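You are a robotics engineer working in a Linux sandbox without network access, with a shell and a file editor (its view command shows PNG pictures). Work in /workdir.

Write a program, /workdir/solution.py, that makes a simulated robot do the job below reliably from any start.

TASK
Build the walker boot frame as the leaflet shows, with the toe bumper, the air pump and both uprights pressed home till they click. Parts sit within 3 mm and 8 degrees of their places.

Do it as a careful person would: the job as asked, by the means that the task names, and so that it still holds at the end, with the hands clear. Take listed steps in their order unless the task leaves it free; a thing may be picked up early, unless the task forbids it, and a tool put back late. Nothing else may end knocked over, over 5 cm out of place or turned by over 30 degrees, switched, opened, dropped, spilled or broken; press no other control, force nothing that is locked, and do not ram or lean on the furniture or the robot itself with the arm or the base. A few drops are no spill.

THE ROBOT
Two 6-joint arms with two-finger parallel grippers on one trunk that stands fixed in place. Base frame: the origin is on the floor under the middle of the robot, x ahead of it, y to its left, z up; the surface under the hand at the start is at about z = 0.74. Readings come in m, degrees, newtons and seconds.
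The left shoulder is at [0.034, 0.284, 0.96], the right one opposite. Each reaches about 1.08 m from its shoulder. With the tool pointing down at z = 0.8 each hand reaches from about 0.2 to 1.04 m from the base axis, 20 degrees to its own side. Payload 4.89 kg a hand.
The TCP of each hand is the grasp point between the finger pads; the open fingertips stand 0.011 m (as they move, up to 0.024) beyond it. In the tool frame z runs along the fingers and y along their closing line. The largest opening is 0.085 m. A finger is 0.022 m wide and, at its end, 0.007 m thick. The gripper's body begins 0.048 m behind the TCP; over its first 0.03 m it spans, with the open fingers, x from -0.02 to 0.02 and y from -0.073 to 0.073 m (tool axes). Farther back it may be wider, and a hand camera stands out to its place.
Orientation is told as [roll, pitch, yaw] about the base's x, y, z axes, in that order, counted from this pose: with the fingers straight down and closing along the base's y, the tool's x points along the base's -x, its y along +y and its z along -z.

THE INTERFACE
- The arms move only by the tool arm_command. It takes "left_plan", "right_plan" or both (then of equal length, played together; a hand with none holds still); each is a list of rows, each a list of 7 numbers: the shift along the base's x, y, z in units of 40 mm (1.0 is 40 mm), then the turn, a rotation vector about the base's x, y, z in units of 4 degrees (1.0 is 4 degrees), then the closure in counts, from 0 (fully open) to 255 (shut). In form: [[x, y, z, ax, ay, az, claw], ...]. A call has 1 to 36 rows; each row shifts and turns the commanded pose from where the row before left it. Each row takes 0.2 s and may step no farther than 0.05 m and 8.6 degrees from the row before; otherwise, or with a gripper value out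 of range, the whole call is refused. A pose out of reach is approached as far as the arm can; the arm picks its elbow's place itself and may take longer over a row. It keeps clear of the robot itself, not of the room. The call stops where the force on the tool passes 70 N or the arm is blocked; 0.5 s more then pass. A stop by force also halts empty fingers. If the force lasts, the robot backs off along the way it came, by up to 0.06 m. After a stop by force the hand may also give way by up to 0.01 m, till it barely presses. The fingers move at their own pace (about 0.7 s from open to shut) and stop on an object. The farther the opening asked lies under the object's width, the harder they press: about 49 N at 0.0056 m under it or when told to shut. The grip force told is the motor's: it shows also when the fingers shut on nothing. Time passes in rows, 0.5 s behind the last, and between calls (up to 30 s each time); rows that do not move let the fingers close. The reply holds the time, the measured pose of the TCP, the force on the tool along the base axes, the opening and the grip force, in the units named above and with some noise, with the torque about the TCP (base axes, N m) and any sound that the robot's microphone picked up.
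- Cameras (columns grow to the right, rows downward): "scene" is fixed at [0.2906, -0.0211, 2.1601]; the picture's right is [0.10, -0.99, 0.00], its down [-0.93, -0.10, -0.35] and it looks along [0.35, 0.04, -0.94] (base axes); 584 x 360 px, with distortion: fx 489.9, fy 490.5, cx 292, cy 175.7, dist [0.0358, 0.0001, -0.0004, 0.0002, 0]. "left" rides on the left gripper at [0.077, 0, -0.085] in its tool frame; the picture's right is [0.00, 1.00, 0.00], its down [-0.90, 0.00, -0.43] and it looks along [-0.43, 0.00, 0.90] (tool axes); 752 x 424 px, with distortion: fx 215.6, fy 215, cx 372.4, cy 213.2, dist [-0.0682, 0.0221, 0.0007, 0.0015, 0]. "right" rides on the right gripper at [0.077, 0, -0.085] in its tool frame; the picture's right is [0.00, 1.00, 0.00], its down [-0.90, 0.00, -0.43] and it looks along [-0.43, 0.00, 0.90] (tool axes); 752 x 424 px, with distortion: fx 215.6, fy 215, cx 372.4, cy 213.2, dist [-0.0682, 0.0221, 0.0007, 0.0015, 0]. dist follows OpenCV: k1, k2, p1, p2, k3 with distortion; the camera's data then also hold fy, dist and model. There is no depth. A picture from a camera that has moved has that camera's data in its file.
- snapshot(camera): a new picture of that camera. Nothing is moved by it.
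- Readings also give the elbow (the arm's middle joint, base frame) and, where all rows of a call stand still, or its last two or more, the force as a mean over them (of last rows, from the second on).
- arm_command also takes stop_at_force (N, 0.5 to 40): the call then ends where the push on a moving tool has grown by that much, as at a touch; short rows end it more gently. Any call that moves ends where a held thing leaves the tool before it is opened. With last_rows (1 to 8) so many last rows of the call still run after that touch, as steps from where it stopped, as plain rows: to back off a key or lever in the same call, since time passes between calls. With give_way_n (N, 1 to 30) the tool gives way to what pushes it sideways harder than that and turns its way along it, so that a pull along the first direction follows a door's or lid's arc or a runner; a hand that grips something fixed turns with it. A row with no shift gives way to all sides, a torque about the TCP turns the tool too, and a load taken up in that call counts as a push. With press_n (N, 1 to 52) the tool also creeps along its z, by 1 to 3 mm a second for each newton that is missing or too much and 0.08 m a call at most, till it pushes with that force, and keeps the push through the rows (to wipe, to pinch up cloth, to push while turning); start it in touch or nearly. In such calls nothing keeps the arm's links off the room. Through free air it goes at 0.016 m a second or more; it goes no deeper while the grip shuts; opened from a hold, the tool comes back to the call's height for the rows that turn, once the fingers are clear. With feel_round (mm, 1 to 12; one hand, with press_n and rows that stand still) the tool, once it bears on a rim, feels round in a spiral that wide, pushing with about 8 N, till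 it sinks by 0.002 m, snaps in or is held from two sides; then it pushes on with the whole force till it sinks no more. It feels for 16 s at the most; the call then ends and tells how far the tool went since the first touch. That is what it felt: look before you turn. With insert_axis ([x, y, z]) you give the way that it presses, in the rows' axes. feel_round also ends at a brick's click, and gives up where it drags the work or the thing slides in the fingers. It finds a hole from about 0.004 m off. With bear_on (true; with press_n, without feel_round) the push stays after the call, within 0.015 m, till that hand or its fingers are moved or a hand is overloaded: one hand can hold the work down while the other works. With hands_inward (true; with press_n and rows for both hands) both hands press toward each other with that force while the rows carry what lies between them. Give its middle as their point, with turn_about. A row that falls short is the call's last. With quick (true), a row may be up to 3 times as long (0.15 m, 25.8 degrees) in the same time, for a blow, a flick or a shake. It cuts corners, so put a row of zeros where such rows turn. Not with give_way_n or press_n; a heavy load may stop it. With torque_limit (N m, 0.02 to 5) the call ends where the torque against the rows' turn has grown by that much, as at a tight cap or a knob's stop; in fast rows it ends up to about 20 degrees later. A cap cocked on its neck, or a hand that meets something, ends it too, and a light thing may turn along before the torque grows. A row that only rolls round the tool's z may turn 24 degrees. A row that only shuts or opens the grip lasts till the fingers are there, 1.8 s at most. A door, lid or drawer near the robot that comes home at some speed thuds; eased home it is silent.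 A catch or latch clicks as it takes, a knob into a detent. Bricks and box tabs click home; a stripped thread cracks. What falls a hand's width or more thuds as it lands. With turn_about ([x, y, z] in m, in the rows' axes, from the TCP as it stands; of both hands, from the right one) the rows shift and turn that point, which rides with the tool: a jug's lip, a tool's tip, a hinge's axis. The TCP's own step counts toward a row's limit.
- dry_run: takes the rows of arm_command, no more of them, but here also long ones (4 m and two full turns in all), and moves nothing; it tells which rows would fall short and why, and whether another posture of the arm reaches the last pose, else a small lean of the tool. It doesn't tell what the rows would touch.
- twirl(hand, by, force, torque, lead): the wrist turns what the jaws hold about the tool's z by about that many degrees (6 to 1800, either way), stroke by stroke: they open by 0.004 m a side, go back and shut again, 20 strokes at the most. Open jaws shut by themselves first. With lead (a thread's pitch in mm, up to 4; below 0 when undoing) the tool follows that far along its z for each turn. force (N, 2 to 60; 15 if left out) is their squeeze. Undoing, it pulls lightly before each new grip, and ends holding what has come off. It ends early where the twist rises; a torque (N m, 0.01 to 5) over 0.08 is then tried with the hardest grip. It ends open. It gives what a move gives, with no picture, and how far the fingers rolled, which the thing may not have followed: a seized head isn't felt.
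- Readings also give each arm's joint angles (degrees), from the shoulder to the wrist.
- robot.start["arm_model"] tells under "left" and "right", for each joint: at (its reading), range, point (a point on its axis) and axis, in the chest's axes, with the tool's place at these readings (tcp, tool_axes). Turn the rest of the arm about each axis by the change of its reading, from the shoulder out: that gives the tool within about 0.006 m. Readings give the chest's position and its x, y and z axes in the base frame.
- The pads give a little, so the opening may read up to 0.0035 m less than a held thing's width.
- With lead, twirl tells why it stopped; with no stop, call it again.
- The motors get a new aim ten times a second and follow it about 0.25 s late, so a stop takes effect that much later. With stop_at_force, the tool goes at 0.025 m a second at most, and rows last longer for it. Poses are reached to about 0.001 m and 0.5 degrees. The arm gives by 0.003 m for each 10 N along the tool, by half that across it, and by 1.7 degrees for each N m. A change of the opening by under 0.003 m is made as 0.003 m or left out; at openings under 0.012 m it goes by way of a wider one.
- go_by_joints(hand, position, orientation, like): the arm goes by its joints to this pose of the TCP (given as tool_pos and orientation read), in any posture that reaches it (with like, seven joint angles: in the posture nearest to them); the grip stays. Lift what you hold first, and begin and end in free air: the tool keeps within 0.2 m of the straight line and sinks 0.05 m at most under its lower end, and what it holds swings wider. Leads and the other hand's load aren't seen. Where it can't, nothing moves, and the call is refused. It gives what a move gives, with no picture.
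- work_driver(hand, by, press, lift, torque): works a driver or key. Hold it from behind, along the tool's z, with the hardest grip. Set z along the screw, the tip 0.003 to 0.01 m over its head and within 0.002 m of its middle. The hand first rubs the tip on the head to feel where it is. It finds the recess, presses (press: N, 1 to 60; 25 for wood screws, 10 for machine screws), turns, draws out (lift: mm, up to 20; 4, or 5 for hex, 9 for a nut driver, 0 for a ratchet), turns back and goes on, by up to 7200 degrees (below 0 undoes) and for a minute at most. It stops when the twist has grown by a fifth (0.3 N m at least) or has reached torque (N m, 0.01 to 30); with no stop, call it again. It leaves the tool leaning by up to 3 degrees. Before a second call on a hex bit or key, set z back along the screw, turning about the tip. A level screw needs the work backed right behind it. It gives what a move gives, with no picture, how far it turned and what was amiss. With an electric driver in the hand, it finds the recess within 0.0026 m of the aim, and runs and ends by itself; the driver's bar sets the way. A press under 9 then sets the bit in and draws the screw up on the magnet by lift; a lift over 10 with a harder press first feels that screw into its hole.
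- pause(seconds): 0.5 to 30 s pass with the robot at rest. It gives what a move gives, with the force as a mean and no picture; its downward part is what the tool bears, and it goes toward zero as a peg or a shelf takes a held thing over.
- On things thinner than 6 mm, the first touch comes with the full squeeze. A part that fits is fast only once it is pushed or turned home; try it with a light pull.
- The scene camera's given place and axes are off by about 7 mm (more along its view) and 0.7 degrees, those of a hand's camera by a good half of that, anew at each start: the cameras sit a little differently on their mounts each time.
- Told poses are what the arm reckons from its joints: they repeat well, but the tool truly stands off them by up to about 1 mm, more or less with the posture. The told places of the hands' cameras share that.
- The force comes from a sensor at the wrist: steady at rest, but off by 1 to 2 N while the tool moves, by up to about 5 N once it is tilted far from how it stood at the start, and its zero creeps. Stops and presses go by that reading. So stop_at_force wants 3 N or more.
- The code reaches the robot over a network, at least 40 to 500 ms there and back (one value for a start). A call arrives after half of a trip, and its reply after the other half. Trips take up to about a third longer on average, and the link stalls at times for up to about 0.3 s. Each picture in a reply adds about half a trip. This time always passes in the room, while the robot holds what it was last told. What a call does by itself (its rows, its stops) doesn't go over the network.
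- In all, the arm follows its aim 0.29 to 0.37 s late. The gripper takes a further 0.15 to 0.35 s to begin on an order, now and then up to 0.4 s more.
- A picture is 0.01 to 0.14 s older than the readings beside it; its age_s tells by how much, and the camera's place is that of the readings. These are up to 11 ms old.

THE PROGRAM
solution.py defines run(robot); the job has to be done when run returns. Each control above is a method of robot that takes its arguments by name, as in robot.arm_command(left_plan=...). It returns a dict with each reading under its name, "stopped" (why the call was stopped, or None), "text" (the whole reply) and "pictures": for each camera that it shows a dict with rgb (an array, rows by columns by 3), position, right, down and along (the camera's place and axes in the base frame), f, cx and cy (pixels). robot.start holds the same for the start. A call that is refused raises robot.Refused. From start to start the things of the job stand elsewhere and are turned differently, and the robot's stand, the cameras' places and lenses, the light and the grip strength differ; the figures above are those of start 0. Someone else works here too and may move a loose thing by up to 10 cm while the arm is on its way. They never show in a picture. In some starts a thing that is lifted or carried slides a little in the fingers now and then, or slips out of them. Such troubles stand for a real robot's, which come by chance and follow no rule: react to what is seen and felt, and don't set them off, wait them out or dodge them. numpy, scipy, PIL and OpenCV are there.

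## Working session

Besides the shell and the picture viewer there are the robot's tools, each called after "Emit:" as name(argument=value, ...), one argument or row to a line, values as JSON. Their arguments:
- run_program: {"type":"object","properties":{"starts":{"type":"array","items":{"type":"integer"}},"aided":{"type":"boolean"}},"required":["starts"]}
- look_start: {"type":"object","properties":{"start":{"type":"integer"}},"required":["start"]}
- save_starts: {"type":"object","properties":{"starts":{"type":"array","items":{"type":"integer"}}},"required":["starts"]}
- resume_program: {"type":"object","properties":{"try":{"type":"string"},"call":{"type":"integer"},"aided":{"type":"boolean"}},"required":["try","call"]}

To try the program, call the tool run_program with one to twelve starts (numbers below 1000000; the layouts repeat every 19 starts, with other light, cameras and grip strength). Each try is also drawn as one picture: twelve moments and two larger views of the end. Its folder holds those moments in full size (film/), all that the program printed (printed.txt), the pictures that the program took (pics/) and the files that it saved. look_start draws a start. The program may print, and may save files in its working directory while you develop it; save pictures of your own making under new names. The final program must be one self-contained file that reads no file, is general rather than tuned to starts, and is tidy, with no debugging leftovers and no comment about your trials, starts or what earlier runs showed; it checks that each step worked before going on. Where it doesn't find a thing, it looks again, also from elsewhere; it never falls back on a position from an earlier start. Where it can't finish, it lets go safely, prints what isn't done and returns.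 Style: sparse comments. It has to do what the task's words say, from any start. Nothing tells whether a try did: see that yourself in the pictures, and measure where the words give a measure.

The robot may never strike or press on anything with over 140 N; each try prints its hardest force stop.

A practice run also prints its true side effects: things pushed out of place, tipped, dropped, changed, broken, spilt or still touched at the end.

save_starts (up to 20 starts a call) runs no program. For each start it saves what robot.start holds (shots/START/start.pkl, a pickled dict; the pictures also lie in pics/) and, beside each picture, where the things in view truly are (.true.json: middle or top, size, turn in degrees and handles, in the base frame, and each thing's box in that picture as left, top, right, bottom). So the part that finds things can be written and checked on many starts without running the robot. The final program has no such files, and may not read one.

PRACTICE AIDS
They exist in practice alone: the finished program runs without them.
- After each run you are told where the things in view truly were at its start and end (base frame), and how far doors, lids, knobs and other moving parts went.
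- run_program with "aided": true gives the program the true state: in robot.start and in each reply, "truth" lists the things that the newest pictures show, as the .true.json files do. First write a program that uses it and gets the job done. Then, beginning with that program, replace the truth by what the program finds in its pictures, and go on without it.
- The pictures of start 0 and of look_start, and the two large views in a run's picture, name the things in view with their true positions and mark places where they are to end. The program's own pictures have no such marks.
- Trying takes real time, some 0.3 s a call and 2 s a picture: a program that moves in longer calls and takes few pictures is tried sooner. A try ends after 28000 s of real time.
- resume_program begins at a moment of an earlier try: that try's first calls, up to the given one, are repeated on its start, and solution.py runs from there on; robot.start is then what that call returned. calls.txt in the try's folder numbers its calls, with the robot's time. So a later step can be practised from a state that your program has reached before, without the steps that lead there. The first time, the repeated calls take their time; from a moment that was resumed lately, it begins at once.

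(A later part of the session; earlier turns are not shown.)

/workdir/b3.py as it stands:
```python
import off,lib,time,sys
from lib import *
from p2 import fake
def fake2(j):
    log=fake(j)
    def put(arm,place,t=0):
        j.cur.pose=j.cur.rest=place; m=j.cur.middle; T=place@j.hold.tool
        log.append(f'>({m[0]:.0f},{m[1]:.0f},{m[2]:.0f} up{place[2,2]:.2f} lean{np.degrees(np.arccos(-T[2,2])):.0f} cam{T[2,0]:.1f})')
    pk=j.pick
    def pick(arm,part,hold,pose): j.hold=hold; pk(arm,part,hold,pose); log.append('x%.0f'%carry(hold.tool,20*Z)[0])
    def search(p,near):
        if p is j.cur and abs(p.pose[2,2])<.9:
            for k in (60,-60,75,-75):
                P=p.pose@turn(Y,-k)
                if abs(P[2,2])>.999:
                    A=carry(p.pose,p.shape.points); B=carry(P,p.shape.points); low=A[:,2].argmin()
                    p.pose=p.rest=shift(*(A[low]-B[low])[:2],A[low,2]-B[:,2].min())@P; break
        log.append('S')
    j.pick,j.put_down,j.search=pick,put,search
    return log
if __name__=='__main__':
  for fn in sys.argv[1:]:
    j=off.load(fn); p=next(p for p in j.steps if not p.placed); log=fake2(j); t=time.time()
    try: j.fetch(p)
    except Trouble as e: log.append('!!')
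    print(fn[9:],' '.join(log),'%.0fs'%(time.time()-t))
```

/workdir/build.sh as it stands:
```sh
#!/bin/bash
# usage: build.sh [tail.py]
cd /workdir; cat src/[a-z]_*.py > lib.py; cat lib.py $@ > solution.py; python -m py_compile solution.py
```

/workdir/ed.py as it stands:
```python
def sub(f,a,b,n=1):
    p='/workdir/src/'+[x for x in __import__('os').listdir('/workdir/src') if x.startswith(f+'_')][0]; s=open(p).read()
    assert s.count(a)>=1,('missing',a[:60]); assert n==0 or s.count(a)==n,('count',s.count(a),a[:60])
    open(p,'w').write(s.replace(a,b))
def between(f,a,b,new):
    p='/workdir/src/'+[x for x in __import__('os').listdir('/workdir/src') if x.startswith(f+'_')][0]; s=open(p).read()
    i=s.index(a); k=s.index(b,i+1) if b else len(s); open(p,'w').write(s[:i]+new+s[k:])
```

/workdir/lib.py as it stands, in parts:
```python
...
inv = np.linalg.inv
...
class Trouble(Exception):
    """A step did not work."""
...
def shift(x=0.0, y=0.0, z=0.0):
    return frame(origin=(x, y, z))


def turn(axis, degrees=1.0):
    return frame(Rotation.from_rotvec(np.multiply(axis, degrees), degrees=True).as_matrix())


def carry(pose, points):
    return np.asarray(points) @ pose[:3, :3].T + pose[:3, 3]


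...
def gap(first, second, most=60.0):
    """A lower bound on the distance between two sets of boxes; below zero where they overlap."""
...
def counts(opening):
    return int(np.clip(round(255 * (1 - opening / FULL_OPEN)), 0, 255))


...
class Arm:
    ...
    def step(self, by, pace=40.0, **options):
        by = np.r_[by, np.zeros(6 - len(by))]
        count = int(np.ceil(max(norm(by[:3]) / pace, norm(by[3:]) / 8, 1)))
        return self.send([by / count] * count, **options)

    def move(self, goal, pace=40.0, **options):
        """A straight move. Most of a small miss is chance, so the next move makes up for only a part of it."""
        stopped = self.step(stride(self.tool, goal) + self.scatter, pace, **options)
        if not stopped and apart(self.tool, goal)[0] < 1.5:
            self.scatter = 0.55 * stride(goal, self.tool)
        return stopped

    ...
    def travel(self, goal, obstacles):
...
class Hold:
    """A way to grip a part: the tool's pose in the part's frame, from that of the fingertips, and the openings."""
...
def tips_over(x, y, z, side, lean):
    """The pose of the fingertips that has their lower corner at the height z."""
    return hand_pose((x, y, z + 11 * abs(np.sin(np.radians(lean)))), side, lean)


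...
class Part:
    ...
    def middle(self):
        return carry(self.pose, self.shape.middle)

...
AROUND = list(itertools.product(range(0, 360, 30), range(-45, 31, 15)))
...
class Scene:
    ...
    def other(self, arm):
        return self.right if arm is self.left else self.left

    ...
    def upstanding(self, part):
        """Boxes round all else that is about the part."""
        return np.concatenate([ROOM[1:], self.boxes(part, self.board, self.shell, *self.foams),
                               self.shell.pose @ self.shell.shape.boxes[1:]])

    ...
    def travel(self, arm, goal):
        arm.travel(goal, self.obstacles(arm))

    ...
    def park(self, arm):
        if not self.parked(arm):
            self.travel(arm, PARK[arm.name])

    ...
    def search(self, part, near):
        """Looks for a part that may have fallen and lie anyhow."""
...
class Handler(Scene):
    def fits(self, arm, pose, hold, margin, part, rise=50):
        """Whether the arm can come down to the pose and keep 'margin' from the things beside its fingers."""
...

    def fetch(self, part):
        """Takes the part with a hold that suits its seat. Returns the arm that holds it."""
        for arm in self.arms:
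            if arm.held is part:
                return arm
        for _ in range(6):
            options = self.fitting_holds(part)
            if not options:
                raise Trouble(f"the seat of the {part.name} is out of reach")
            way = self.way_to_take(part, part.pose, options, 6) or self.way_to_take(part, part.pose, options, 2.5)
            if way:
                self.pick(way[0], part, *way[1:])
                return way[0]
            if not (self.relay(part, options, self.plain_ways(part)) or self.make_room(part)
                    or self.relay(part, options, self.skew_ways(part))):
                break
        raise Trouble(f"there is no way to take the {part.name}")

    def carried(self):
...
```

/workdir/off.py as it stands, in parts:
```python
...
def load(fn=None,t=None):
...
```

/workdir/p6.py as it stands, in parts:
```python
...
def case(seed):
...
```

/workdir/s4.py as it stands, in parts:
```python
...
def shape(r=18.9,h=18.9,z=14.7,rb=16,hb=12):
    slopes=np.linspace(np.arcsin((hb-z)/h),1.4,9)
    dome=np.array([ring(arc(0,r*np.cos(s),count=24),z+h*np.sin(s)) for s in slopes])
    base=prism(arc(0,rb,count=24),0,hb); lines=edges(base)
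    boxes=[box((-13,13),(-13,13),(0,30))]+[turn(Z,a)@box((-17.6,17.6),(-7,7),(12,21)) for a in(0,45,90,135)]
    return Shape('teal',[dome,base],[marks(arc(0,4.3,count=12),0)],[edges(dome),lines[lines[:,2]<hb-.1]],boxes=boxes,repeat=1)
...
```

```bash
cd /workdir && export OMP_NUM_THREADS=1
python - <<'E'
from ed import *
sub('g','''    def fetch(self, part):
''','''    def pushes(self, part):
        """Arms, poses and strokes with which shut fingers can push the part along, toward the most room first."""
        points, boxes, beside = carry(part.pose, part.shape.points), part.pose @ part.shape.boxes, self.upstanding(part)
        ways = [turn(Z, angle)[:3, 0] for angle in range(0, 360, 15)]
        rooms = [[gap(shift(*length * way) @ boxes, beside) for length in (0, 15, 30, 45)] for way in ways]
        for room, way in sorted(zip(rooms, ways), key=lambda pair: -pair[0][-1]):
            x, y, _ = part.middle - (max((part.middle - points) @ way) + 17) * way
            stances = itertools.product((points[:, 2].min() + 3, part.middle[2]), (0, 15, 30, 45), (180, 120, 240))
            for stance, arm in itertools.product(stances, self.arms) if min(room) > room[0] - 2 else ():
                hold = Hold(tips_over(x, y, stance[0], stance[2], stance[1]), 0, spare=0)
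                if self.fits(arm, hold.tool, hold, 2, None) \\
                        and all(self.fits(arm, shift(*length * way) @ hold.tool, hold, 2, part) for length in (25, 50)):
                    yield arm, hold.tool, 50 * way

    def nudge(self, part):
        for arm, pose, stroke in self.pushes(part):
            self.park(self.other(arm))
            arm.claw = counts(0)
            self.travel(arm, shift(z=50) @ pose)
            if not arm.move(pose, stop_at_force=4):
                arm.step(stroke, stop_at_force=5)
                arm.step(-0.1 * stroke)
            arm.step(50 * Z)
            return

    def fetch(self, part):
''')
sub('g','''                break
        raise Trouble(f"there is no way to take the {part.name}")''','''                self.nudge(part)
                break
        raise Trouble(f"there is no way to take the {part.name} as it lies")''')
E
./build.sh; cat > b6.py <<'E'
import off,lib,time,sys
from lib import *
for fn in sys.argv[1:]:
    j=off.load(fn); p=next(p for p in j.steps if not p.placed); t=time.time()
    S=inv(j.shell.pose); r=next(j.pushes(p),None)
    print(fn[5:],'mid(S)',carry(S,p.middle),'up',(S@p.pose)[:3,2].round(2),end=' ')
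    if r: print(r[0].name,'from',carry(S@r[1],24*Z),'by',S[:3,:3]@r[2],'lean %.0f'%np.degrees(np.arccos(-r[1][2,2])),end=' ')
    print('%.0fs'%(time.time()-t))
E
python b6.py runs/050_start*/stop_*.pkl runs/049_start{1056,1058,1061,1063,1064}/stop_*wedge.pkl
```

```text
050_start1056/stop_yellow_wedge.pkl mid(S) [-52.7  21.7  61.8] up [0.  0.7 0.7] 0s
050_start1061/stop_red_wedge.pkl mid(S) [-249.6   49.8   23.3] up [-0.6 -0.2 -0.8] left from [-260.9   -6.4   28.9] by [ 9.9 49.   0.1] lean 30 0s
050_start1064/stop_red_wedge.pkl mid(S) [-154.8   32.6   29.1] up [-0.4  0.8  0.3] 0s
049_start1056/stop_red_wedge.pkl mid(S) [-192.6  -31.3    4.9] up [-0.  0. -1.] left from [-132.4  -62.3   10.5] by [-44.5  22.8   0.1] lean 30 0s
049_start1058/stop_green_wedge.pkl mid(S) [-143.3   71.8    4. ] up [0. 0. 1.] 0s
049_start1061/stop_yellow_wedge.pkl mid(S) [-113.8   95.7    5.8] up [-0. -0. -1.] 0s
049_start1063/stop_green_wedge.pkl mid(S) [-183.5   75.8    9.9] up [-0.1 -0.  -1. ] 0s
049_start1064/stop_green_wedge.pkl mid(S) [-143.    63.8    4.5] up [ 0. -0.  1.] left from [-198.4    1.5   10.8] by [33.2 37.4  0. ] lean 45 0s
```

```bash
cd /workdir && export OMP_NUM_THREADS=1 && python - <<'E'
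from ed import *
between('g','''            x, y, _ = part.middle - (max(''','''    def nudge(self, part):''','''            behind = part.middle - (max((part.middle - points) @ way) + 22) * way
            stances = itertools.product((points[:, 2].min() + 3, part.middle[2]), AROUND, self.arms)
            for z, stance, arm in stances if min(room) > room[0] - 2 else ():
                hold = Hold(tips_over(*behind[:2], z, *stance), 0, spare=0)
                if self.fits(arm, hold.tool, hold, 2, None) \\
                        and all(self.fits(arm, shift(*length * way) @ hold.tool, hold, 2, part) for length in (28, 55)):
                    yield arm, hold.tool, 55 * way

''')
E
./build.sh; python b6.py runs/050_start*/stop_*.pkl runs/049_start{1056,1058,1061,1063,1064}/stop_*wedge.pkl
```

```text
050_start1056/stop_yellow_wedge.pkl mid(S) [-52.7  21.7  61.8] up [0.  0.7 0.7] 1s
050_start1061/stop_red_wedge.pkl mid(S) [-249.6   49.8   23.3] up [-0.6 -0.2 -0.8] left from [-286.1    8.1   31.3] by [36.4 41.2 -0. ] lean 45 0s
050_start1064/stop_red_wedge.pkl mid(S) [-154.8   32.6   29.1] up [-0.4  0.8  0.3] 2s
049_start1056/stop_red_wedge.pkl mid(S) [-192.6  -31.3    4.9] up [-0.  0. -1.] left from [-242.6  -47.3    9. ] by [52.4 16.8  0.1] lean 30 0s
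049_start1058/stop_green_wedge.pkl mid(S) [-143.3   71.8    4. ] up [0. 0. 1.] 0s
049_start1061/stop_yellow_wedge.pkl mid(S) [-113.8   95.7    5.8] up [-0. -0. -1.] left from [-161.    43.1   10. ] by [36.7 41.  -0.1] lean 30 0s
049_start1063/stop_green_wedge.pkl mid(S) [-183.5   75.8    9.9] up [-0.1 -0.  -1. ] left from [-92.   81.4  10.1] by [-54.9  -3.3   0.1] lean 45 0s
049_start1064/stop_green_wedge.pkl mid(S) [-143.    63.8    4.5] up [ 0. -0.  1.] left from [-201.6   -2.2    5.9] by [36.5 41.1  0. ] lean 15 1s
```

View /workdir/runs/050_start1056/film.png

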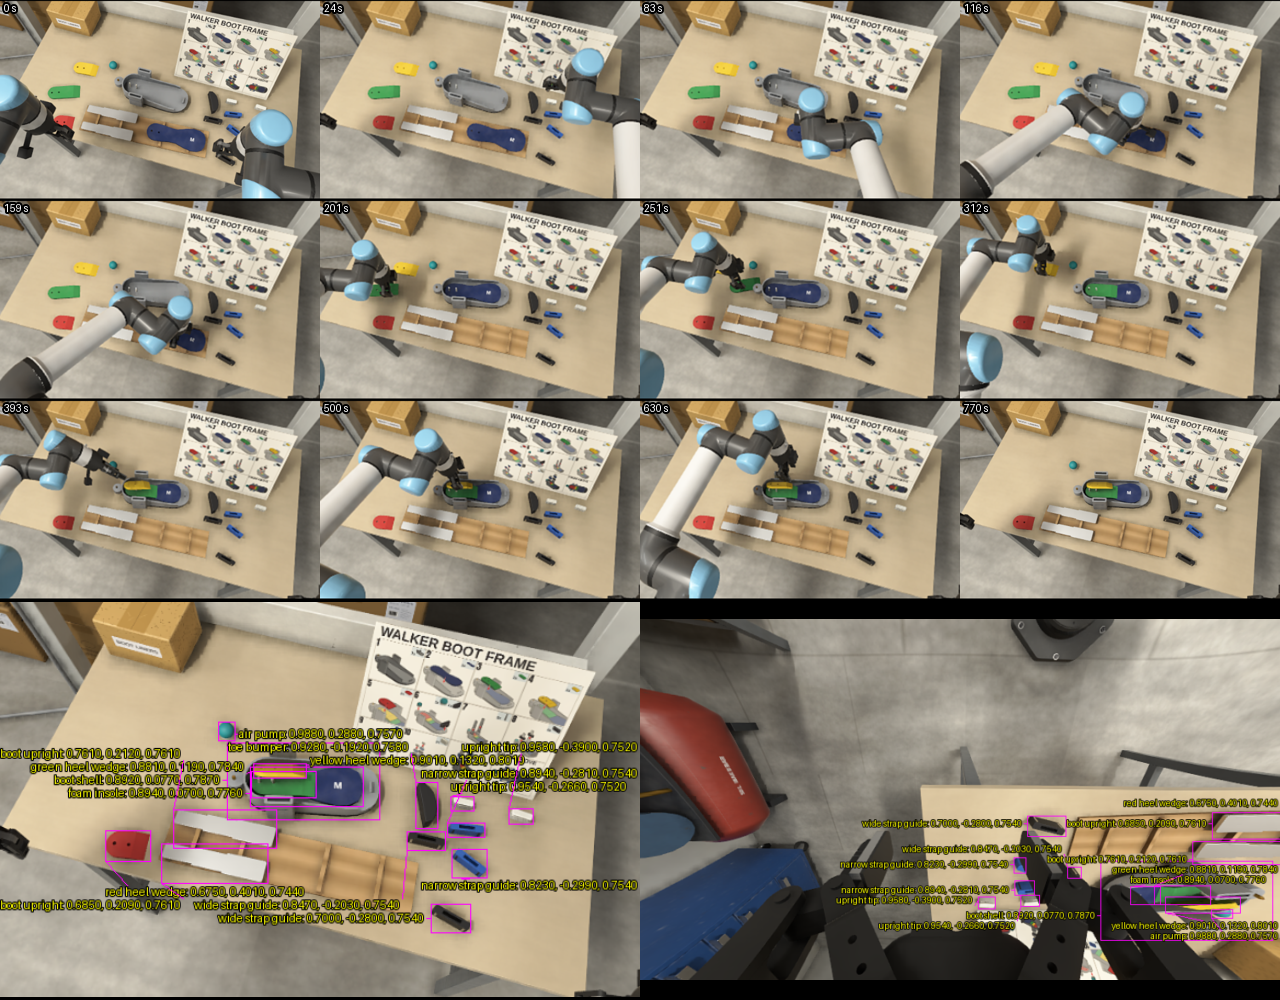

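```bash
cd /workdir && export OMP_NUM_THREADS=1 && cat > p10.py <<'E'
import off,time,sys,collections,p6,p7
from b3 import fake2
from lib import *
from multiprocessing import Pool
def one(a):
    mod,seed=a; j,p,tag=(p6,p7)[mod].case(seed); log=fake2(j); j.cur=None; t=time.process_time()
    for q in j.parts: q.rest=q.pose
    def draw(shell,goal): shell.pose=goal; log.append('DRAW')
    def nudge(part):
        r=next(j.pushes(part),None)
        if r: part.pose=part.rest=shift(*.75*r[2])@part.pose; log.append('N(%.0f,%.0f)'%tuple(r[2][:2]))
        else: log.append('nopush')
    j.draw_shell,j.nudge=draw,nudge; r='BAD'
    for _ in range(4):
        try: j.fetch(p); r='ok'; break
        except Trouble:
            if log[-1]=='nopush': break
    return r,tag+' '+' '.join(l for l in log if l[0] in 'DNn'),time.process_time()-t
if __name__=='__main__':
    with Pool(2) as P: R=P.map(one,[(1,s) for s in (0,11,15,17,22,23,32,35)]+[(0,s) for s in range(24)],1)
    for r in R:
        if r[0]=='BAD' or 'N(' in r[1]: print(r[0],r[1],'%.0fs'%r[2])
E
timeout 570 python p10.py
```

```text
BAD 0 green wedge down at(138,116) yaw218 gap0 DRAW N(-14,53) nopush 38s
BAD 11 green wedge up at(22,135) yaw74 gap5 DRAW nopush 24s
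BAD 15 bumper up at(209,79) yaw304 gap19 DRAW N(55,0) N(55,0) nopush 33s
BAD 17 far narrow guide end at(49,66) yaw6 gap1 DRAW nopush 19s
BAD 22 green wedge down at(-18,137) yaw307 gap11 N(-14,-53) DRAW N(-14,-53) nopush 34s
BAD 23 yellow wedge up at(19,98) yaw338 gap1 DRAW nopush 14s
BAD 32 near tip side at(75,92) yaw165 gap18 DRAW nopush 24s
BAD 35 red wedge up at(-18,122) yaw341 gap20 nopush 10s
BAD 2 tip side at(-37,19) yaw17 nopush 15s
ok 6 wide side at(-28,-8) yaw67 N(0,55) 29s
BAD 22 narr side at(-31,-17) yaw143 nopush 17s
```

```bash
cd /workdir && export OMP_NUM_THREADS=1 && cp src_v8/* src/ && ./build.sh && awk 'length>120' solution.py | wc -l && (python p2.py $(seq 0 9) > b4r.txt & python p2.py $(seq 10 18) > b4y.txt; wait); cat b4r.txt b4y.txt | grep -c '!!'; cat b4r.txt b4y.txt | cut -c1-110 | head -19; python -m pyflakes solution.py 2>&1 | head; tail -12 solution.py
```

```text
0
0
0 [895.  80.]-78|ly0r0|ly0r0|ly0r0|ly0r0|ly25r0|rx10r0|ly45r0|ly45r0|ly34r0|ly34r0|ly40r0|ry15r0>(730,52,762)l
1 [895.  80.]-78|ly0r0|ly0r0|ly0r0|ly0r0|ly15r0|rx10r0|ly45r0|ly45r0|ly40r0|ry15r0>(710,28,762)ly40r0|ry15r0>(
2 [895.  80.]-78|ly0r0|ly0r0|ly15r0>(721,10,752)ly0r0|ly0r0|ly15r0|rx10r0|ly45r0|ly45r0|ly40r0|ly40r0|ry15r0>(
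3 [905.  80.]-78|ly7r0|ly0r0|ly0r0|ly0r0|ly35r0|rx10r0|ly45r0|ly45r0|ly40r0|ry15r0>(728,29,762)ly40r0|ry15r0>(
4 [895.  80.]-78|ly0r0|ly0r0|ly0r0|ly0r0|ly15r0|rx10r0|ly45r0|ly45r0|ry15r0>(739,73,762)ly40r0|ly40r0|ry15r0>(
5 [895.  80.]-78|ly0r0|ly0r0|ly0r0|ly0r0|ly15r0|rx10r0|ly45r0|ly45r0|ly40r0|ly40r0|ry15r0>(710,30,762)ly40r0|r
6 [895.  80.]-78|ly0r0|ly0r0|ly0r0|ly0r0|ly15r0|rx10r0|ly45r0|ly45r0|ry15r0>(721,32,762)ly40r0|ly40r0|rx15r0>(
7 [895.  80.]-78|ly0r0|ly0r0|ly0r0|ly0r0|ly15r0|rx10r0|ly45r0|ly45r0|ly34r0|ly40r0|ry15r0>(719,29,762)ly40r0|r
8 [895.  80.]-78|ly0r0|ly0r0|ly0r0|ly0r0|ly15r0|rx10r0|ly45r0|ly45r0|ry15r0>(710,53,762)ly40r0|ly40r0|ry15r0>(
9 [895.  80.]-78|ly0r0|ly0r0|ly0r0|ly0r0|ly15r0|rx10r0|ly45r0|ly45r0|ly40r0|ry15r0>(714,41,762)ly40r0|ly46r0|r
10 [895.  80.]-78|ly0r0|ly0r0|ly7r0|ly0r0|ly15r0|rx10r0|ly45r0|ly45r0|ly40r0|ly40r0|ly40r0|rx15r0>(710,37,762)
11 [895.  80.]-78|ly0r0|ly0r0|ly0r0|ly0r0|ly15r0|rx10r0|ly45r0|ly45r0|ly40r0|ry15r0>(729,73,762)ly40r0|ry15r0>
12 [895.  80.]-78|ly0r0|ly0r0|ly0r0|ly0r0|ly15r0|rx10r0|ly45r0|ly45r0|ly40r0|ly34r0|ry15r0>(720,46,762)ly40r0|
13 [895.  80.]-78|ly0r0|ly0r0|ly30r0>(709,28,752)ly0r0|ly0r0|ly60r0>(709,28,765)ly15r0|rx10r0|ly45r0|ly45r0|ly
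14 [895.  80.]-78|ly0r0|ly0r0|ly0r0|ly0r0|ly15r0|rx10r0|ly45r0|ly45r0|ly40r0|ly40r0|ly40r0|ry15r0>(710,71,762)
15 [895.  80.]-78|ly0r0|ly0r0|ly0r0|ly0r0|ly15r0|rx10r0|ly45r0|ly45r0|ly40r0|ly40r0|ry15r0>(720,40,762)ly40r0|
16 [905.  80.]-78|ly7r0|ly0r0|ly0r0|ly0r0|ly15r0|rx10r0|ly45r0|ly45r0|ly40r0|ly34r0|ly40r0|ry15r0>(738,29,762)
17 [895.  80.]-78|ly0r0|ly0r0|ly0r0|ly0r0|ly15r0|rx10r0|ly45r0|ly45r0|rx15r0>(719,58,762)ly40r0|ly40r0|ry15r0>
18 [895.  80.]-78|ly0r0|ly0r0|ly0r0|ly0r0|ly25r0|rx10r0|ly45r0|ly45r0|ly40r0|ly40r0|ry15r0>(702,68,762)ly40r0|
python3.13: No module named pyflakes
                arm.step(80 * Z)


def run(robot):
    job = Job(robot)
    try:
        job.build()
    except Trouble as trouble:
        print(f"Stopped: {trouble}.")
    job.finish()
    missing = [part.name for part in job.steps if not part.placed]
    print(f"Not fitted: {', '.join(missing)}." if missing else "The walker boot frame is built.")
```

```bash
cd /workdir && python - <<'E'
import ast,re,collections
s=open('solution.py').read(); t=ast.parse(s)
names=[n.name for n in ast.walk(t) if isinstance(n,(ast.FunctionDef,ast.ClassDef))]+[x.id for n in t.body if isinstance(n,ast.Assign) for g in n.targets for x in ast.walk(g) if isinstance(x,ast.Name)]
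print('unused',[n for n in set(names) if len(re.findall(r'\b'+n+r'\b',s))<2])
print([l for l in s.splitlines() if re.search(r'open\(|pickle|truth|import |trial|TODO|debug|\bsave',l)])
print(len(s.splitlines()),'lines;',sum('#' in l for l in s.splitlines()),'with #')
E
grep -n 'print(' solution.py; cp solution.py solution_051.py
```

```text
unused ['run']
['import functools', 'import itertools', 'import cv2', 'import numpy as np', 'from scipy.spatial.transform import Rotation']
1938 lines; 9 with #
1799:            print("A part has come out of its catch, and no click was heard when it was pressed again.")
1903:                print(f"Trouble: {trouble}.")
1935:        print(f"Stopped: {trouble}.")
1938:    print(f"Not fitted: {', '.join(missing)}." if missing else "The walker boot frame is built.")
```

Emit:
run_program(
  starts=[1066,1067,1068,1069,1070,1071,1072,1073,1074,1075],
)

```text
start 1066: the program ran to its end; ended at 1052 s after 542 calls; force stops 0; side effects: none; picture: runs/051_start1066/film.png
truly, at the start (base frame, m): boot shell middle [0.888, 0.07, 0.787], turned -85.0 degrees; foam insole middle [0.719, -0.107, 0.762], turned -91.0 degrees; green heel wedge middle [0.803, 0.438, 0.744], turned -89.0 degrees; yellow heel wedge middle [1.026, 0.404, 0.744], turned -54.0 degrees; red heel wedge middle [0.681, 0.469, 0.744], turned -101.0 degrees; wide strap guide middle [0.712, -0.363, 0.754], turned -82.0 degrees; narrow strap guide middle [0.828, -0.346, 0.754], turned -85.0 degrees; upright tip middle [0.985, -0.232, 0.752], turned -55.0 degrees; wide strap guide middle [0.773, -0.295, 0.754], turned -95.0 degrees; narrow strap guide middle [0.898, -0.355, 0.754], turned -96.0 degrees; upright tip middle [0.988, -0.314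, 0.752], turned -103.0 degrees; toe bumper middle [0.887, -0.138, 0.758], turned -84.0 degrees; air pump middle [0.958, 0.3, 0.757], turned -100.0 degrees; boot upright middle [0.685, 0.174, 0.761], turned -1.0 degrees; boot upright middle [0.761, 0.173, 0.761], turned -1.0 degrees; boot parts board middle [0.721, 0.026, 0.749], turned -91.0 degrees
truly, at the end (base frame, m): boot shell middle [0.895, 0.08, 0.787], turned -78.0 degrees; foam insole middle [0.896, 0.074, 0.776], turned -78.0 degrees; green heel wedge middle [0.885, 0.123, 0.784], turned -78.0 degrees; yellow heel wedge middle [0.883, 0.136, 0.793], turned -78.0 degrees; red heel wedge middle [0.88, 0.149, 0.802], turned -78.0 degrees; wide strap guide middle [0.944, 0.139, 0.884], turned -78.0 degrees; narrow strap guide middle [0.944, 0.139, 0.949], turned 103.0 degrees; upright tip middle [0.944, 0.138, 0.996], turned 103.0 degrees; wide strap guide middle [0.826, 0.112, 0.884], turned -77.0 degrees; narrow strap guide middle [0.825, 0.112, 0.949], turned 103.0 degrees; upright tip middle [0.825, 0.113, 0.996], turned 102.0 degrees; toe bumper middle [0.926, -0.064, 0.79], turned -79.0 degrees; air pump middle [0.863, 0.223, 0.817], turned -177.0 degrees; boot upright middle [0.825, 0.112, 0.893], turned -78.0 degrees; boot upright middle [0.944, 0.139, 0.893], turned -77.0 degrees
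Trouble: the red wedge is not where it was.
The walker boot frame is built.

start 1067: the program ran to its end; ended at 910 s after 481 calls; force stops 0; side effects: none; picture: runs/051_start1067/film.png
truly, at the start (base frame, m): boot shell middle [0.914, 0.088, 0.787], turned -96.0 degrees; foam insole middle [0.719, -0.113, 0.762], turned -93.0 degrees; green heel wedge middle [0.807, 0.406, 0.744], turned -105.0 degrees; yellow heel wedge middle [0.935, 0.415, 0.744], turned -93.0 degrees; red heel wedge middle [0.705, 0.398, 0.744], turned -109.0 degrees; wide strap guide middle [0.67, -0.322, 0.754], turned -103.0 degrees; narrow strap guide middle [0.83, -0.207, 0.754], turned -83.0 degrees; upright tip middle [0.894, -0.317, 0.752], turned -81.0 degrees; wide strap guide middle [0.754, -0.313, 0.754], turned -102.0 degrees; narrow strap guide middle [0.833, -0.298, 0.754], turned -59.0 degrees; upright tip middle [0.88, -0.394, 0.752], turned -122.0 degrees; toe bumper middle [0.913, -0.164, 0.758], turned -60.0 degrees; air pump middle [1.084, 0.242, 0.757], turned -104.0 degrees; boot upright middle [0.698, 0.169, 0.761], turned -3.0 degrees; boot upright middle [0.774, 0.164, 0.761], turned -3.0 degrees; boot parts board middle [0.727, 0.019, 0.749], turned -93.0 degrees
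truly, at the end (base frame, m): boot shell middle [0.904, 0.08, 0.787], turned -78.0 degrees; foam insole middle [0.905, 0.074, 0.776], turned -79.0 degrees; green heel wedge middle [0.895, 0.123, 0.784], turned -78.0 degrees; yellow heel wedge middle [0.893, 0.136, 0.793], turned -79.0 degrees; red heel wedge middle [0.89, 0.149, 0.802], turned -79.0 degrees; wide strap guide middle [0.835, 0.113, 0.884], turned -79.0 degrees; narrow strap guide middle [0.955, 0.137, 0.949], turned 102.0 degrees; upright tip middle [0.955, 0.137, 0.996], turned 102.0 degrees; wide strap guide middle [0.955, 0.137, 0.884], turned 102.0 degrees; narrow strap guide middle [0.835, 0.112, 0.949], turned -79.0 degrees; upright tip middle [0.835, 0.113, 0.996], turned 102.0 degrees; toe bumper middle [0.934, -0.065, 0.79], turned -79.0 degrees; air pump middle [0.875, 0.223, 0.817], turned 180.0 degrees; boot upright middle [0.955, 0.138, 0.893], turned -79.0 degrees; boot upright middle [0.835, 0.113, 0.893], turned -78.0 degrees
The walker boot frame is built.

start 1068: the program ran to its end; ended at 945 s after 463 calls; force stops 0; side effects: none; picture: runs/051_start1068/film.png
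truly, at the start (base frame, m): boot shell middle [0.915, 0.062, 0.787], turned -97.0 degrees; foam insole middle [0.739, -0.07, 0.762], turned -90.0 degrees; green heel wedge middle [0.806, 0.461, 0.744], turned -101.0 degrees; yellow heel wedge middle [0.94, 0.441, 0.744], turned -114.0 degrees; red heel wedge middle [0.68, 0.4, 0.744], turned -90.0 degrees; wide strap guide middle [0.694, -0.335, 0.754], turned -126.0 degrees; narrow strap guide middle [0.756, -0.332, 0.754], turned -101.0 degrees; upright tip middle [0.872, -0.214, 0.752], turned -82.0 degrees; wide strap guide middle [0.654, -0.235, 0.754], turned -88.0 degrees; narrow strap guide middle [0.846, -0.309, 0.754], turned -60.0 degrees; upright tip middle [0.927, -0.283, 0.752], turned -124.0 degrees; toe bumper middle [0.956, -0.179, 0.758], turned -84.0 degrees; air pump middle [0.926, 0.305, 0.757], turned -77.0 degrees; boot upright middle [0.7, 0.211, 0.761], turned 0.0 degrees; boot upright middle [0.776, 0.211, 0.761], turned 0.0 degrees; boot parts board middle [0.739, 0.063, 0.749], turned -90.0 degrees
truly, at the end (base frame, m): boot shell middle [0.895, 0.079, 0.787], turned -79.0 degrees; foam insole middle [0.895, 0.072, 0.776], turned -80.0 degrees; green heel wedge middle [0.886, 0.122, 0.784], turned -80.0 degrees; yellow heel wedge middle [0.884, 0.135, 0.793], turned -80.0 degrees; red heel wedge middle [0.881, 0.149, 0.802], turned -79.0 degrees; wide strap guide middle [0.945, 0.136, 0.884], turned 101.0 degrees; narrow strap guide middle [0.826, 0.113, 0.949], turned 101.0 degrees; upright tip middle [0.946, 0.136, 0.996], turned 101.0 degrees; wide strap guide middle [0.826, 0.113, 0.884], turned -79.0 degrees; narrow strap guide middle [0.945, 0.137, 0.949], turned -79.0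 degrees; upright tip middle [0.825, 0.113, 0.996], turned 101.0 degrees; toe bumper middle [0.922, -0.066, 0.79], turned -79.0 degrees; air pump middle [0.867, 0.223, 0.817], turned -157.0 degrees; boot upright middle [0.826, 0.113, 0.893], turned -79.0 degrees; boot upright middle [0.946, 0.136, 0.893], turned -79.0 degrees
The walker boot frame is built.

start 1069: the program ran to its end; ended at 816 s after 470 calls; force stops 0; side effects: none; picture: runs/051_start1069/film.png
truly, at the start (base frame, m): boot shell middle [0.939, 0.053, 0.787], turned -100.0 degrees; foam insole middle [0.706, -0.113, 0.762], turned -92.0 degrees; green heel wedge middle [0.803, 0.413, 0.744], turned -111.0 degrees; yellow heel wedge middle [0.966, 0.407, 0.744], turned -86.0 degrees; red heel wedge middle [0.689, 0.422, 0.744], turned -95.0 degrees; wide strap guide middle [0.677, -0.304, 0.754], turned -88.0 degrees; narrow strap guide middle [0.831, -0.298, 0.754], turned -101.0 degrees; upright tip middle [1.013, -0.281, 0.752], turned -84.0 degrees; wide strap guide middle [0.758, -0.31, 0.754], turned -89.0 degrees; narrow strap guide middle [0.889, -0.275, 0.754], turned -66.0 degrees; upright tip middle [0.958, -0.372, 0.752], turned -74.0 degrees; toe bumper middle [0.897, -0.185, 0.758], turned -75.0 degrees; air pump middle [0.932, 0.296, 0.757], turned -64.0 degrees; boot upright middle [0.677, 0.169, 0.761], turned -2.0 degrees; boot upright middle [0.753, 0.166, 0.761], turned -2.0 degrees; boot parts board middle [0.71, 0.02, 0.749], turned -92.0 degrees
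truly, at the end (base frame, m): boot shell middle [0.893, 0.081, 0.787], turned -78.0 degrees; foam insole middle [0.894, 0.074, 0.776], turned -79.0 degrees; green heel wedge middle [0.884, 0.124, 0.784], turned -79.0 degrees; yellow heel wedge middle [0.881, 0.137, 0.793], turned -79.0 degrees; red heel wedge middle [0.879, 0.15, 0.802], turned -78.0 degrees; wide strap guide middle [0.823, 0.113, 0.884], turned -78.0 degrees; narrow strap guide middle [0.943, 0.139, 0.949], turned 102.0 degrees; upright tip middle [0.824, 0.113, 0.996], turned 102.0 degrees; wide strap guide middle [0.943, 0.139, 0.884], turned -78.0 degrees; narrow strap guide middle [0.824, 0.114, 0.949], turned 102.0 degrees; upright tip middle [0.943, 0.14, 0.996], turned -78.0 degrees; toe bumper middle [0.923, -0.064, 0.79], turned -78.0 degrees; air pump middle [0.863, 0.224, 0.817], turned -143.0 degrees; boot upright middle [0.943, 0.139, 0.893], turned -78.0 degrees; boot upright middle [0.824, 0.114, 0.893], turned -78.0 degrees
The walker boot frame is built.

start 1070: the program ran to its end; ended at 1003 s after 547 calls; force stops 0; side effects: none; picture: runs/051_start1070/film.png
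truly, at the start (base frame, m): boot shell middle [0.912, 0.071, 0.787], turned -83.0 degrees; foam insole middle [0.712, -0.11, 0.762], turned -93.0 degrees; green heel wedge middle [0.786, 0.425, 0.744], turned -94.0 degrees; yellow heel wedge middle [0.889, 0.452, 0.744], turned -98.0 degrees; red heel wedge middle [0.695, 0.355, 0.744], turned -77.0 degrees; wide strap guide middle [0.703, -0.353, 0.754], turned -109.0 degrees; narrow strap guide middle [0.807, -0.309, 0.754], turned -91.0 degrees; upright tip middle [0.854, -0.238, 0.752], turned -76.0 degrees; wide strap guide middle [0.763, -0.358, 0.754], turned -78.0 degrees; narrow strap guide middle [0.851, -0.315, 0.754], turned -111.0 degrees; upright tip middle [0.905, -0.295, 0.752], turned -107.0 degrees; toe bumper middle [0.903, -0.15, 0.758], turned -114.0 degrees; air pump middle [1.009, 0.292, 0.757], turned -108.0 degrees; boot upright middle [0.69, 0.172, 0.761], turned -3.0 degrees; boot upright middle [0.766, 0.167, 0.761], turned -3.0 degrees; boot parts board middle [0.72, 0.022, 0.749], turned -93.0 degrees
truly, at the end (base frame, m): boot shell middle [0.895, 0.08, 0.787], turned -79.0 degrees; foam insole middle [0.895, 0.073, 0.776], turned -79.0 degrees; green heel wedge middle [0.886, 0.122, 0.784], turned -79.0 degrees; yellow heel wedge middle [0.883, 0.135, 0.793], turned -79.0 degrees; red heel wedge middle [0.881, 0.148, 0.802], turned -79.0 degrees; wide strap guide middle [0.826, 0.112, 0.884], turned -79.0 degrees; narrow strap guide middle [0.946, 0.138, 0.949], turned 102.0 degrees; upright tip middle [0.945, 0.137, 0.996], turned 102.0 degrees; wide strap guide middle [0.945, 0.137, 0.884], turned 102.0 degrees; narrow strap guide middle [0.825, 0.113, 0.949], turned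 102.0 degrees; upright tip middle [0.826, 0.112, 0.996], turned 102.0 degrees; toe bumper middle [0.924, -0.065, 0.79], turned -78.0 degrees; air pump middle [0.866, 0.223, 0.817], turned 174.0 degrees; boot upright middle [0.945, 0.137, 0.893], turned -78.0 degrees; boot upright middle [0.826, 0.113, 0.893], turned -78.0 degrees
The walker boot frame is built.

start 1071: the program ran to its end; ended at 947 s after 523 calls; force stops 0; side effects: none; picture: runs/051_start1071/film.png
truly, at the start (base frame, m): boot shell middle [0.912, 0.067, 0.787], turned -102.0 degrees; foam insole middle [0.711, -0.114, 0.762], turned -93.0 degrees; green heel wedge middle [0.819, 0.444, 0.744], turned -92.0 degrees; yellow heel wedge middle [0.97, 0.42, 0.744], turned -92.0 degrees; red heel wedge middle [0.704, 0.465, 0.744], turned -56.0 degrees; wide strap guide middle [0.692, -0.328, 0.754], turned -90.0 degrees; narrow strap guide middle [0.824, -0.291, 0.754], turned -99.0 degrees; upright tip middle [0.954, -0.256, 0.752], turned -93.0 degrees; wide strap guide middle [0.739, -0.307, 0.754], turned -70.0 degrees; narrow strap guide middle [0.876, -0.337, 0.754], turned -107.0 degrees; upright tip middle [1.0, -0.371, 0.752], turned -117.0 degrees; toe bumper middle [0.934, -0.176, 0.758], turned -80.0 degrees; air pump middle [0.963, 0.313, 0.757], turned -63.0 degrees; boot upright middle [0.688, 0.168, 0.761], turned -3.0 degrees; boot upright middle [0.764, 0.164, 0.761], turned -3.0 degrees; boot parts board middle [0.718, 0.019, 0.749], turned -93.0 degrees
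truly, at the end (base frame, m): boot shell middle [0.894, 0.08, 0.787], turned -79.0 degrees; foam insole middle [0.895, 0.073, 0.776], turned -79.0 degrees; green heel wedge middle [0.885, 0.123, 0.784], turned -79.0 degrees; yellow heel wedge middle [0.882, 0.135, 0.793], turned -79.0 degrees; red heel wedge middle [0.88, 0.149, 0.802], turned -79.0 degrees; wide strap guide middle [0.825, 0.113, 0.884], turned -78.0 degrees; narrow strap guide middle [0.945, 0.137, 0.949], turned 101.0 degrees; upright tip middle [0.945, 0.137, 0.996], turned 101.0 degrees; wide strap guide middle [0.944, 0.137, 0.884], turned -79.0 degrees; narrow strap guide middle [0.826, 0.113, 0.949], turned 101.0 degrees; upright tip middle [0.825, 0.113, 0.996], turned -78.0 degrees; toe bumper middle [0.923, -0.065, 0.79], turned -79.0 degrees; air pump middle [0.865, 0.223, 0.817], turned -143.0 degrees; boot upright middle [0.825, 0.113, 0.893], turned -79.0 degrees; boot upright middle [0.945, 0.137, 0.892], turned -78.0 degrees
Trouble: the right arm was stopped: stopped in row 14 (right hand): the held thing left the tool; the commanded pose is now the measured one.
The walker boot frame is built.

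start 1072: the program ran to its end; ended at 876 s after 470 calls; force stops 0; side effects: none; picture: runs/051_start1072/film.png
truly, at the start (base frame, m): boot shell middle [0.903, 0.081, 0.787], turned -88.0 degrees; foam insole middle [0.712, -0.09, 0.762], turned -89.0 degrees; green heel wedge middle [0.812, 0.454, 0.744], turned -97.0 degrees; yellow heel wedge middle [0.963, 0.438, 0.744], turned -70.0 degrees; red heel wedge middle [0.687, 0.477, 0.744], turned -88.0 degrees; wide strap guide middle [0.8, -0.393, 0.754], turned -97.0 degrees; narrow strap guide middle [0.777, -0.279, 0.754], turned -114.0 degrees; upright tip middle [0.907, -0.27, 0.752], turned -83.0 degrees; wide strap guide middle [0.667, -0.287, 0.754], turned -85.0 degrees; narrow strap guide middle [0.842, -0.293, 0.754], turned -115.0 degrees; upright tip middle [0.969, -0.322, 0.752], turned -99.0 degrees; toe bumper middle [0.892, -0.178, 0.758], turned -121.0 degrees; air pump middle [0.843, 0.314, 0.757], turned -96.0 degrees; boot upright middle [0.671, 0.19, 0.761], turned 1.0 degrees; boot upright middle [0.747, 0.191, 0.761], turned 1.0 degrees; boot parts board middle [0.71, 0.043, 0.749], turned -89.0 degrees
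truly, at the end (base frame, m): boot shell middle [0.894, 0.079, 0.787], turned -78.0 degrees; foam insole middle [0.896, 0.072, 0.776], turned -78.0 degrees; green heel wedge middle [0.886, 0.122, 0.784], turned -78.0 degrees; yellow heel wedge middle [0.882, 0.135, 0.793], turned -78.0 degrees; red heel wedge middle [0.88, 0.148, 0.802], turned -79.0 degrees; wide strap guide middle [0.944, 0.137, 0.884], turned 102.0 degrees; narrow strap guide middle [0.825, 0.113, 0.949], turned 102.0 degrees; upright tip middle [0.825, 0.112, 0.996], turned 102.0 degrees; wide strap guide middle [0.825, 0.113, 0.884], turned -78.0 degrees; narrow strap guide middle [0.945, 0.137, 0.949], turned 102.0 degrees; upright tip middle [0.945, 0.137, 0.996], turned 102.0 degrees; toe bumper middle [0.924, -0.065, 0.79], turned -80.0 degrees; air pump middle [0.865, 0.223, 0.817], turned -173.0 degrees; boot upright middle [0.825, 0.112, 0.893], turned -78.0 degrees; boot upright middle [0.945, 0.137, 0.893], turned -78.0 degrees
The walker boot frame is built.

start 1073: the program ran to its end; ended at 820 s after 470 calls; force stops 0; side effects: none; picture: runs/051_start1073/film.png
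truly, at the start (base frame, m): boot shell middle [0.916, 0.076, 0.787], turned -76.0 degrees; foam insole middle [0.717, -0.102, 0.762], turned -89.0 degrees; green heel wedge middle [0.794, 0.416, 0.744], turned -83.0 degrees; yellow heel wedge middle [0.916, 0.412, 0.744], turned -94.0 degrees; red heel wedge middle [0.679, 0.428, 0.744], turned -97.0 degrees; wide strap guide middle [0.658, -0.303, 0.754], turned -98.0 degrees; narrow strap guide middle [0.814, -0.333, 0.754], turned -72.0 degrees; upright tip middle [1.013, -0.297, 0.752], turned -106.0 degrees; wide strap guide middle [0.839, -0.202, 0.754], turned -88.0 degrees; narrow strap guide middle [0.892, -0.27, 0.754], turned -107.0 degrees; upright tip middle [0.937, -0.382, 0.752], turned -96.0 degrees; toe bumper middle [0.95, -0.18, 0.758], turned -63.0 degrees; air pump middle [0.865, 0.298, 0.757], turned -64.0 degrees; boot upright middle [0.672, 0.177, 0.761], turned 1.0 degrees; boot upright middle [0.748, 0.179, 0.761], turned 1.0 degrees; boot parts board middle [0.714, 0.031, 0.749], turned -89.0 degrees
truly, at the end (base frame, m): boot shell middle [0.895, 0.082, 0.787], turned -78.0 degrees; foam insole middle [0.896, 0.076, 0.776], turned -78.0 degrees; green heel wedge middle [0.886, 0.125, 0.784], turned -78.0 degrees; yellow heel wedge middle [0.883, 0.138, 0.793], turned -78.0 degrees; red heel wedge middle [0.88, 0.151, 0.802], turned -78.0 degrees; wide strap guide middle [0.826, 0.115, 0.884], turned -78.0 degrees; narrow strap guide middle [0.826, 0.115, 0.949], turned -78.0 degrees; upright tip middle [0.826, 0.115, 0.996], turned 102.0 degrees; wide strap guide middle [0.945, 0.141, 0.884], turned 103.0 degrees; narrow strap guide middle [0.945, 0.141, 0.949], turned 102.0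 degrees; upright tip middle [0.945, 0.141, 0.996], turned 102.0 degrees; toe bumper middle [0.926, -0.062, 0.79], turned -78.0 degrees; air pump middle [0.864, 0.225, 0.817], turned 158.0 degrees; boot upright middle [0.825, 0.115, 0.893], turned -78.0 degrees; boot upright middle [0.945, 0.141, 0.893], turned -78.0 degrees
The walker boot frame is built.

start 1074: the program ran to its end; ended at 1046 s after 605 calls; force stops 0; side effects: none; picture: runs/051_start1074/film.png
truly, at the start (base frame, m): boot shell middle [0.901, 0.079, 0.787], turned -84.0 degrees; foam insole middle [0.714, -0.106, 0.762], turned -88.0 degrees; green heel wedge middle [0.81, 0.47, 0.744], turned -98.0 degrees; yellow heel wedge middle [0.969, 0.404, 0.744], turned -54.0 degrees; red heel wedge middle [0.677, 0.395, 0.744], turned -102.0 degrees; wide strap guide middle [0.673, -0.297, 0.754], turned -103.0 degrees; narrow strap guide middle [0.785, -0.346, 0.754], turned -77.0 degrees; upright tip middle [0.956, -0.258, 0.752], turned -87.0 degrees; wide strap guide middle [0.732, -0.328, 0.754], turned -71.0 degrees; narrow strap guide middle [0.891, -0.337, 0.754], turned -92.0 degrees; upright tip middle [0.94, -0.357, 0.752], turned -50.0 degrees; toe bumper middle [0.867, -0.208, 0.758], turned -121.0 degrees; air pump middle [0.942, 0.296, 0.757], turned -87.0 degrees; boot upright middle [0.667, 0.173, 0.761], turned 2.0 degrees; boot upright middle [0.743, 0.175, 0.761], turned 2.0 degrees
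truly, at the end (base frame, m): boot shell middle [0.893, 0.08, 0.787], turned -78.0 degrees; foam insole middle [0.895, 0.074, 0.776], turned -78.0 degrees; green heel wedge middle [0.884, 0.123, 0.784], turned -78.0 degrees; yellow heel wedge middle [0.881, 0.136, 0.793], turned -78.0 degrees; red heel wedge middle [0.878, 0.149, 0.802], turned -78.0 degrees; wide strap guide middle [0.823, 0.113, 0.884], turned -78.0 degrees; narrow strap guide middle [0.823, 0.113, 0.949], turned -78.0 degrees; upright tip middle [0.824, 0.112, 0.996], turned 102.0 degrees; wide strap guide middle [0.943, 0.139, 0.884], turned -77.0 degrees; narrow strap guide middle [0.943, 0.139, 0.949], turned 103.0 degrees; upright tip middle [0.943, 0.138, 0.996], turned 103.0 degrees; toe bumper middle [0.925, -0.064, 0.79], turned -78.0 degrees; air pump middle [0.862, 0.223, 0.817], turned -164.0 degrees; boot upright middle [0.824, 0.113, 0.893], turned -77.0 degrees; boot upright middle [0.943, 0.139, 0.893], turned -77.0 degrees
Trouble: the far wide guide does not go home.
Trouble: the left arm was stopped: stopped in row 13 (left hand): the held thing left the tool; the commanded pose is now the measured one.
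Trouble: the shell cannot be taken hold of.
The walker boot frame is built.

start 1075: the program ran to its end; ended at 753 s after 471 calls; force stops 0; side effects: none; picture: runs/051_start1075/film.png
truly, at the start (base frame, m): boot shell middle [0.895, 0.081, 0.787], turned -91.0 degrees; foam insole middle [0.736, -0.07, 0.762], turned -87.0 degrees; green heel wedge middle [0.805, 0.454, 0.744], turned -70.0 degrees; yellow heel wedge middle [0.942, 0.407, 0.744], turned -86.0 degrees; red heel wedge middle [0.675, 0.401, 0.744], turned -80.0 degrees; wide strap guide middle [0.7, -0.28, 0.754], turned -105.0 degrees; narrow strap guide middle [0.823, -0.299, 0.754], turned -115.0 degrees; upright tip middle [0.954, -0.266, 0.752], turned -88.0 degrees; wide strap guide middle [0.847, -0.203, 0.754], turned -88.0 degrees; narrow strap guide middle [0.894, -0.281, 0.754], turned -82.0 degrees; upright tip middle [0.958, -0.39, 0.752], turned -96.0 degrees; toe bumper middle [0.928, -0.192, 0.758], turned -69.0 degrees; air pump middle [0.988, 0.288, 0.757], turned -80.0 degrees; boot upright middle [0.685, 0.209, 0.761], turned 3.0 degrees; boot upright middle [0.761, 0.212, 0.761], turned 3.0 degrees; boot parts board middle [0.73, 0.063, 0.749], turned -87.0 degrees
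truly, at the end (base frame, m): boot shell middle [0.894, 0.08, 0.787], turned -78.0 degrees; foam insole middle [0.895, 0.074, 0.776], turned -78.0 degrees; green heel wedge middle [0.885, 0.123, 0.784], turned -78.0 degrees; yellow heel wedge middle [0.882, 0.137, 0.793], turned -78.0 degrees; red heel wedge middle [0.879, 0.149, 0.802], turned -78.0 degrees; wide strap guide middle [0.824, 0.113, 0.884], turned -78.0 degrees; narrow strap guide middle [0.944, 0.138, 0.949], turned 102.0 degrees; upright tip middle [0.824, 0.114, 0.996], turned 102.0 degrees; wide strap guide middle [0.944, 0.139, 0.884], turned 102.0 degrees; narrow strap guide middle [0.824, 0.113, 0.949], turned 102.0 degrees; upright tip middle [0.944, 0.139, 0.996], turned 102.0 degrees; toe bumper middle [0.924, -0.064, 0.79], turned -78.0 degrees; air pump middle [0.863, 0.224, 0.817], turned -158.0 degrees; boot upright middle [0.944, 0.138, 0.893], turned -78.0 degrees; boot upright middle [0.824, 0.113, 0.893], turned -78.0 degrees
The walker boot frame is built.
```

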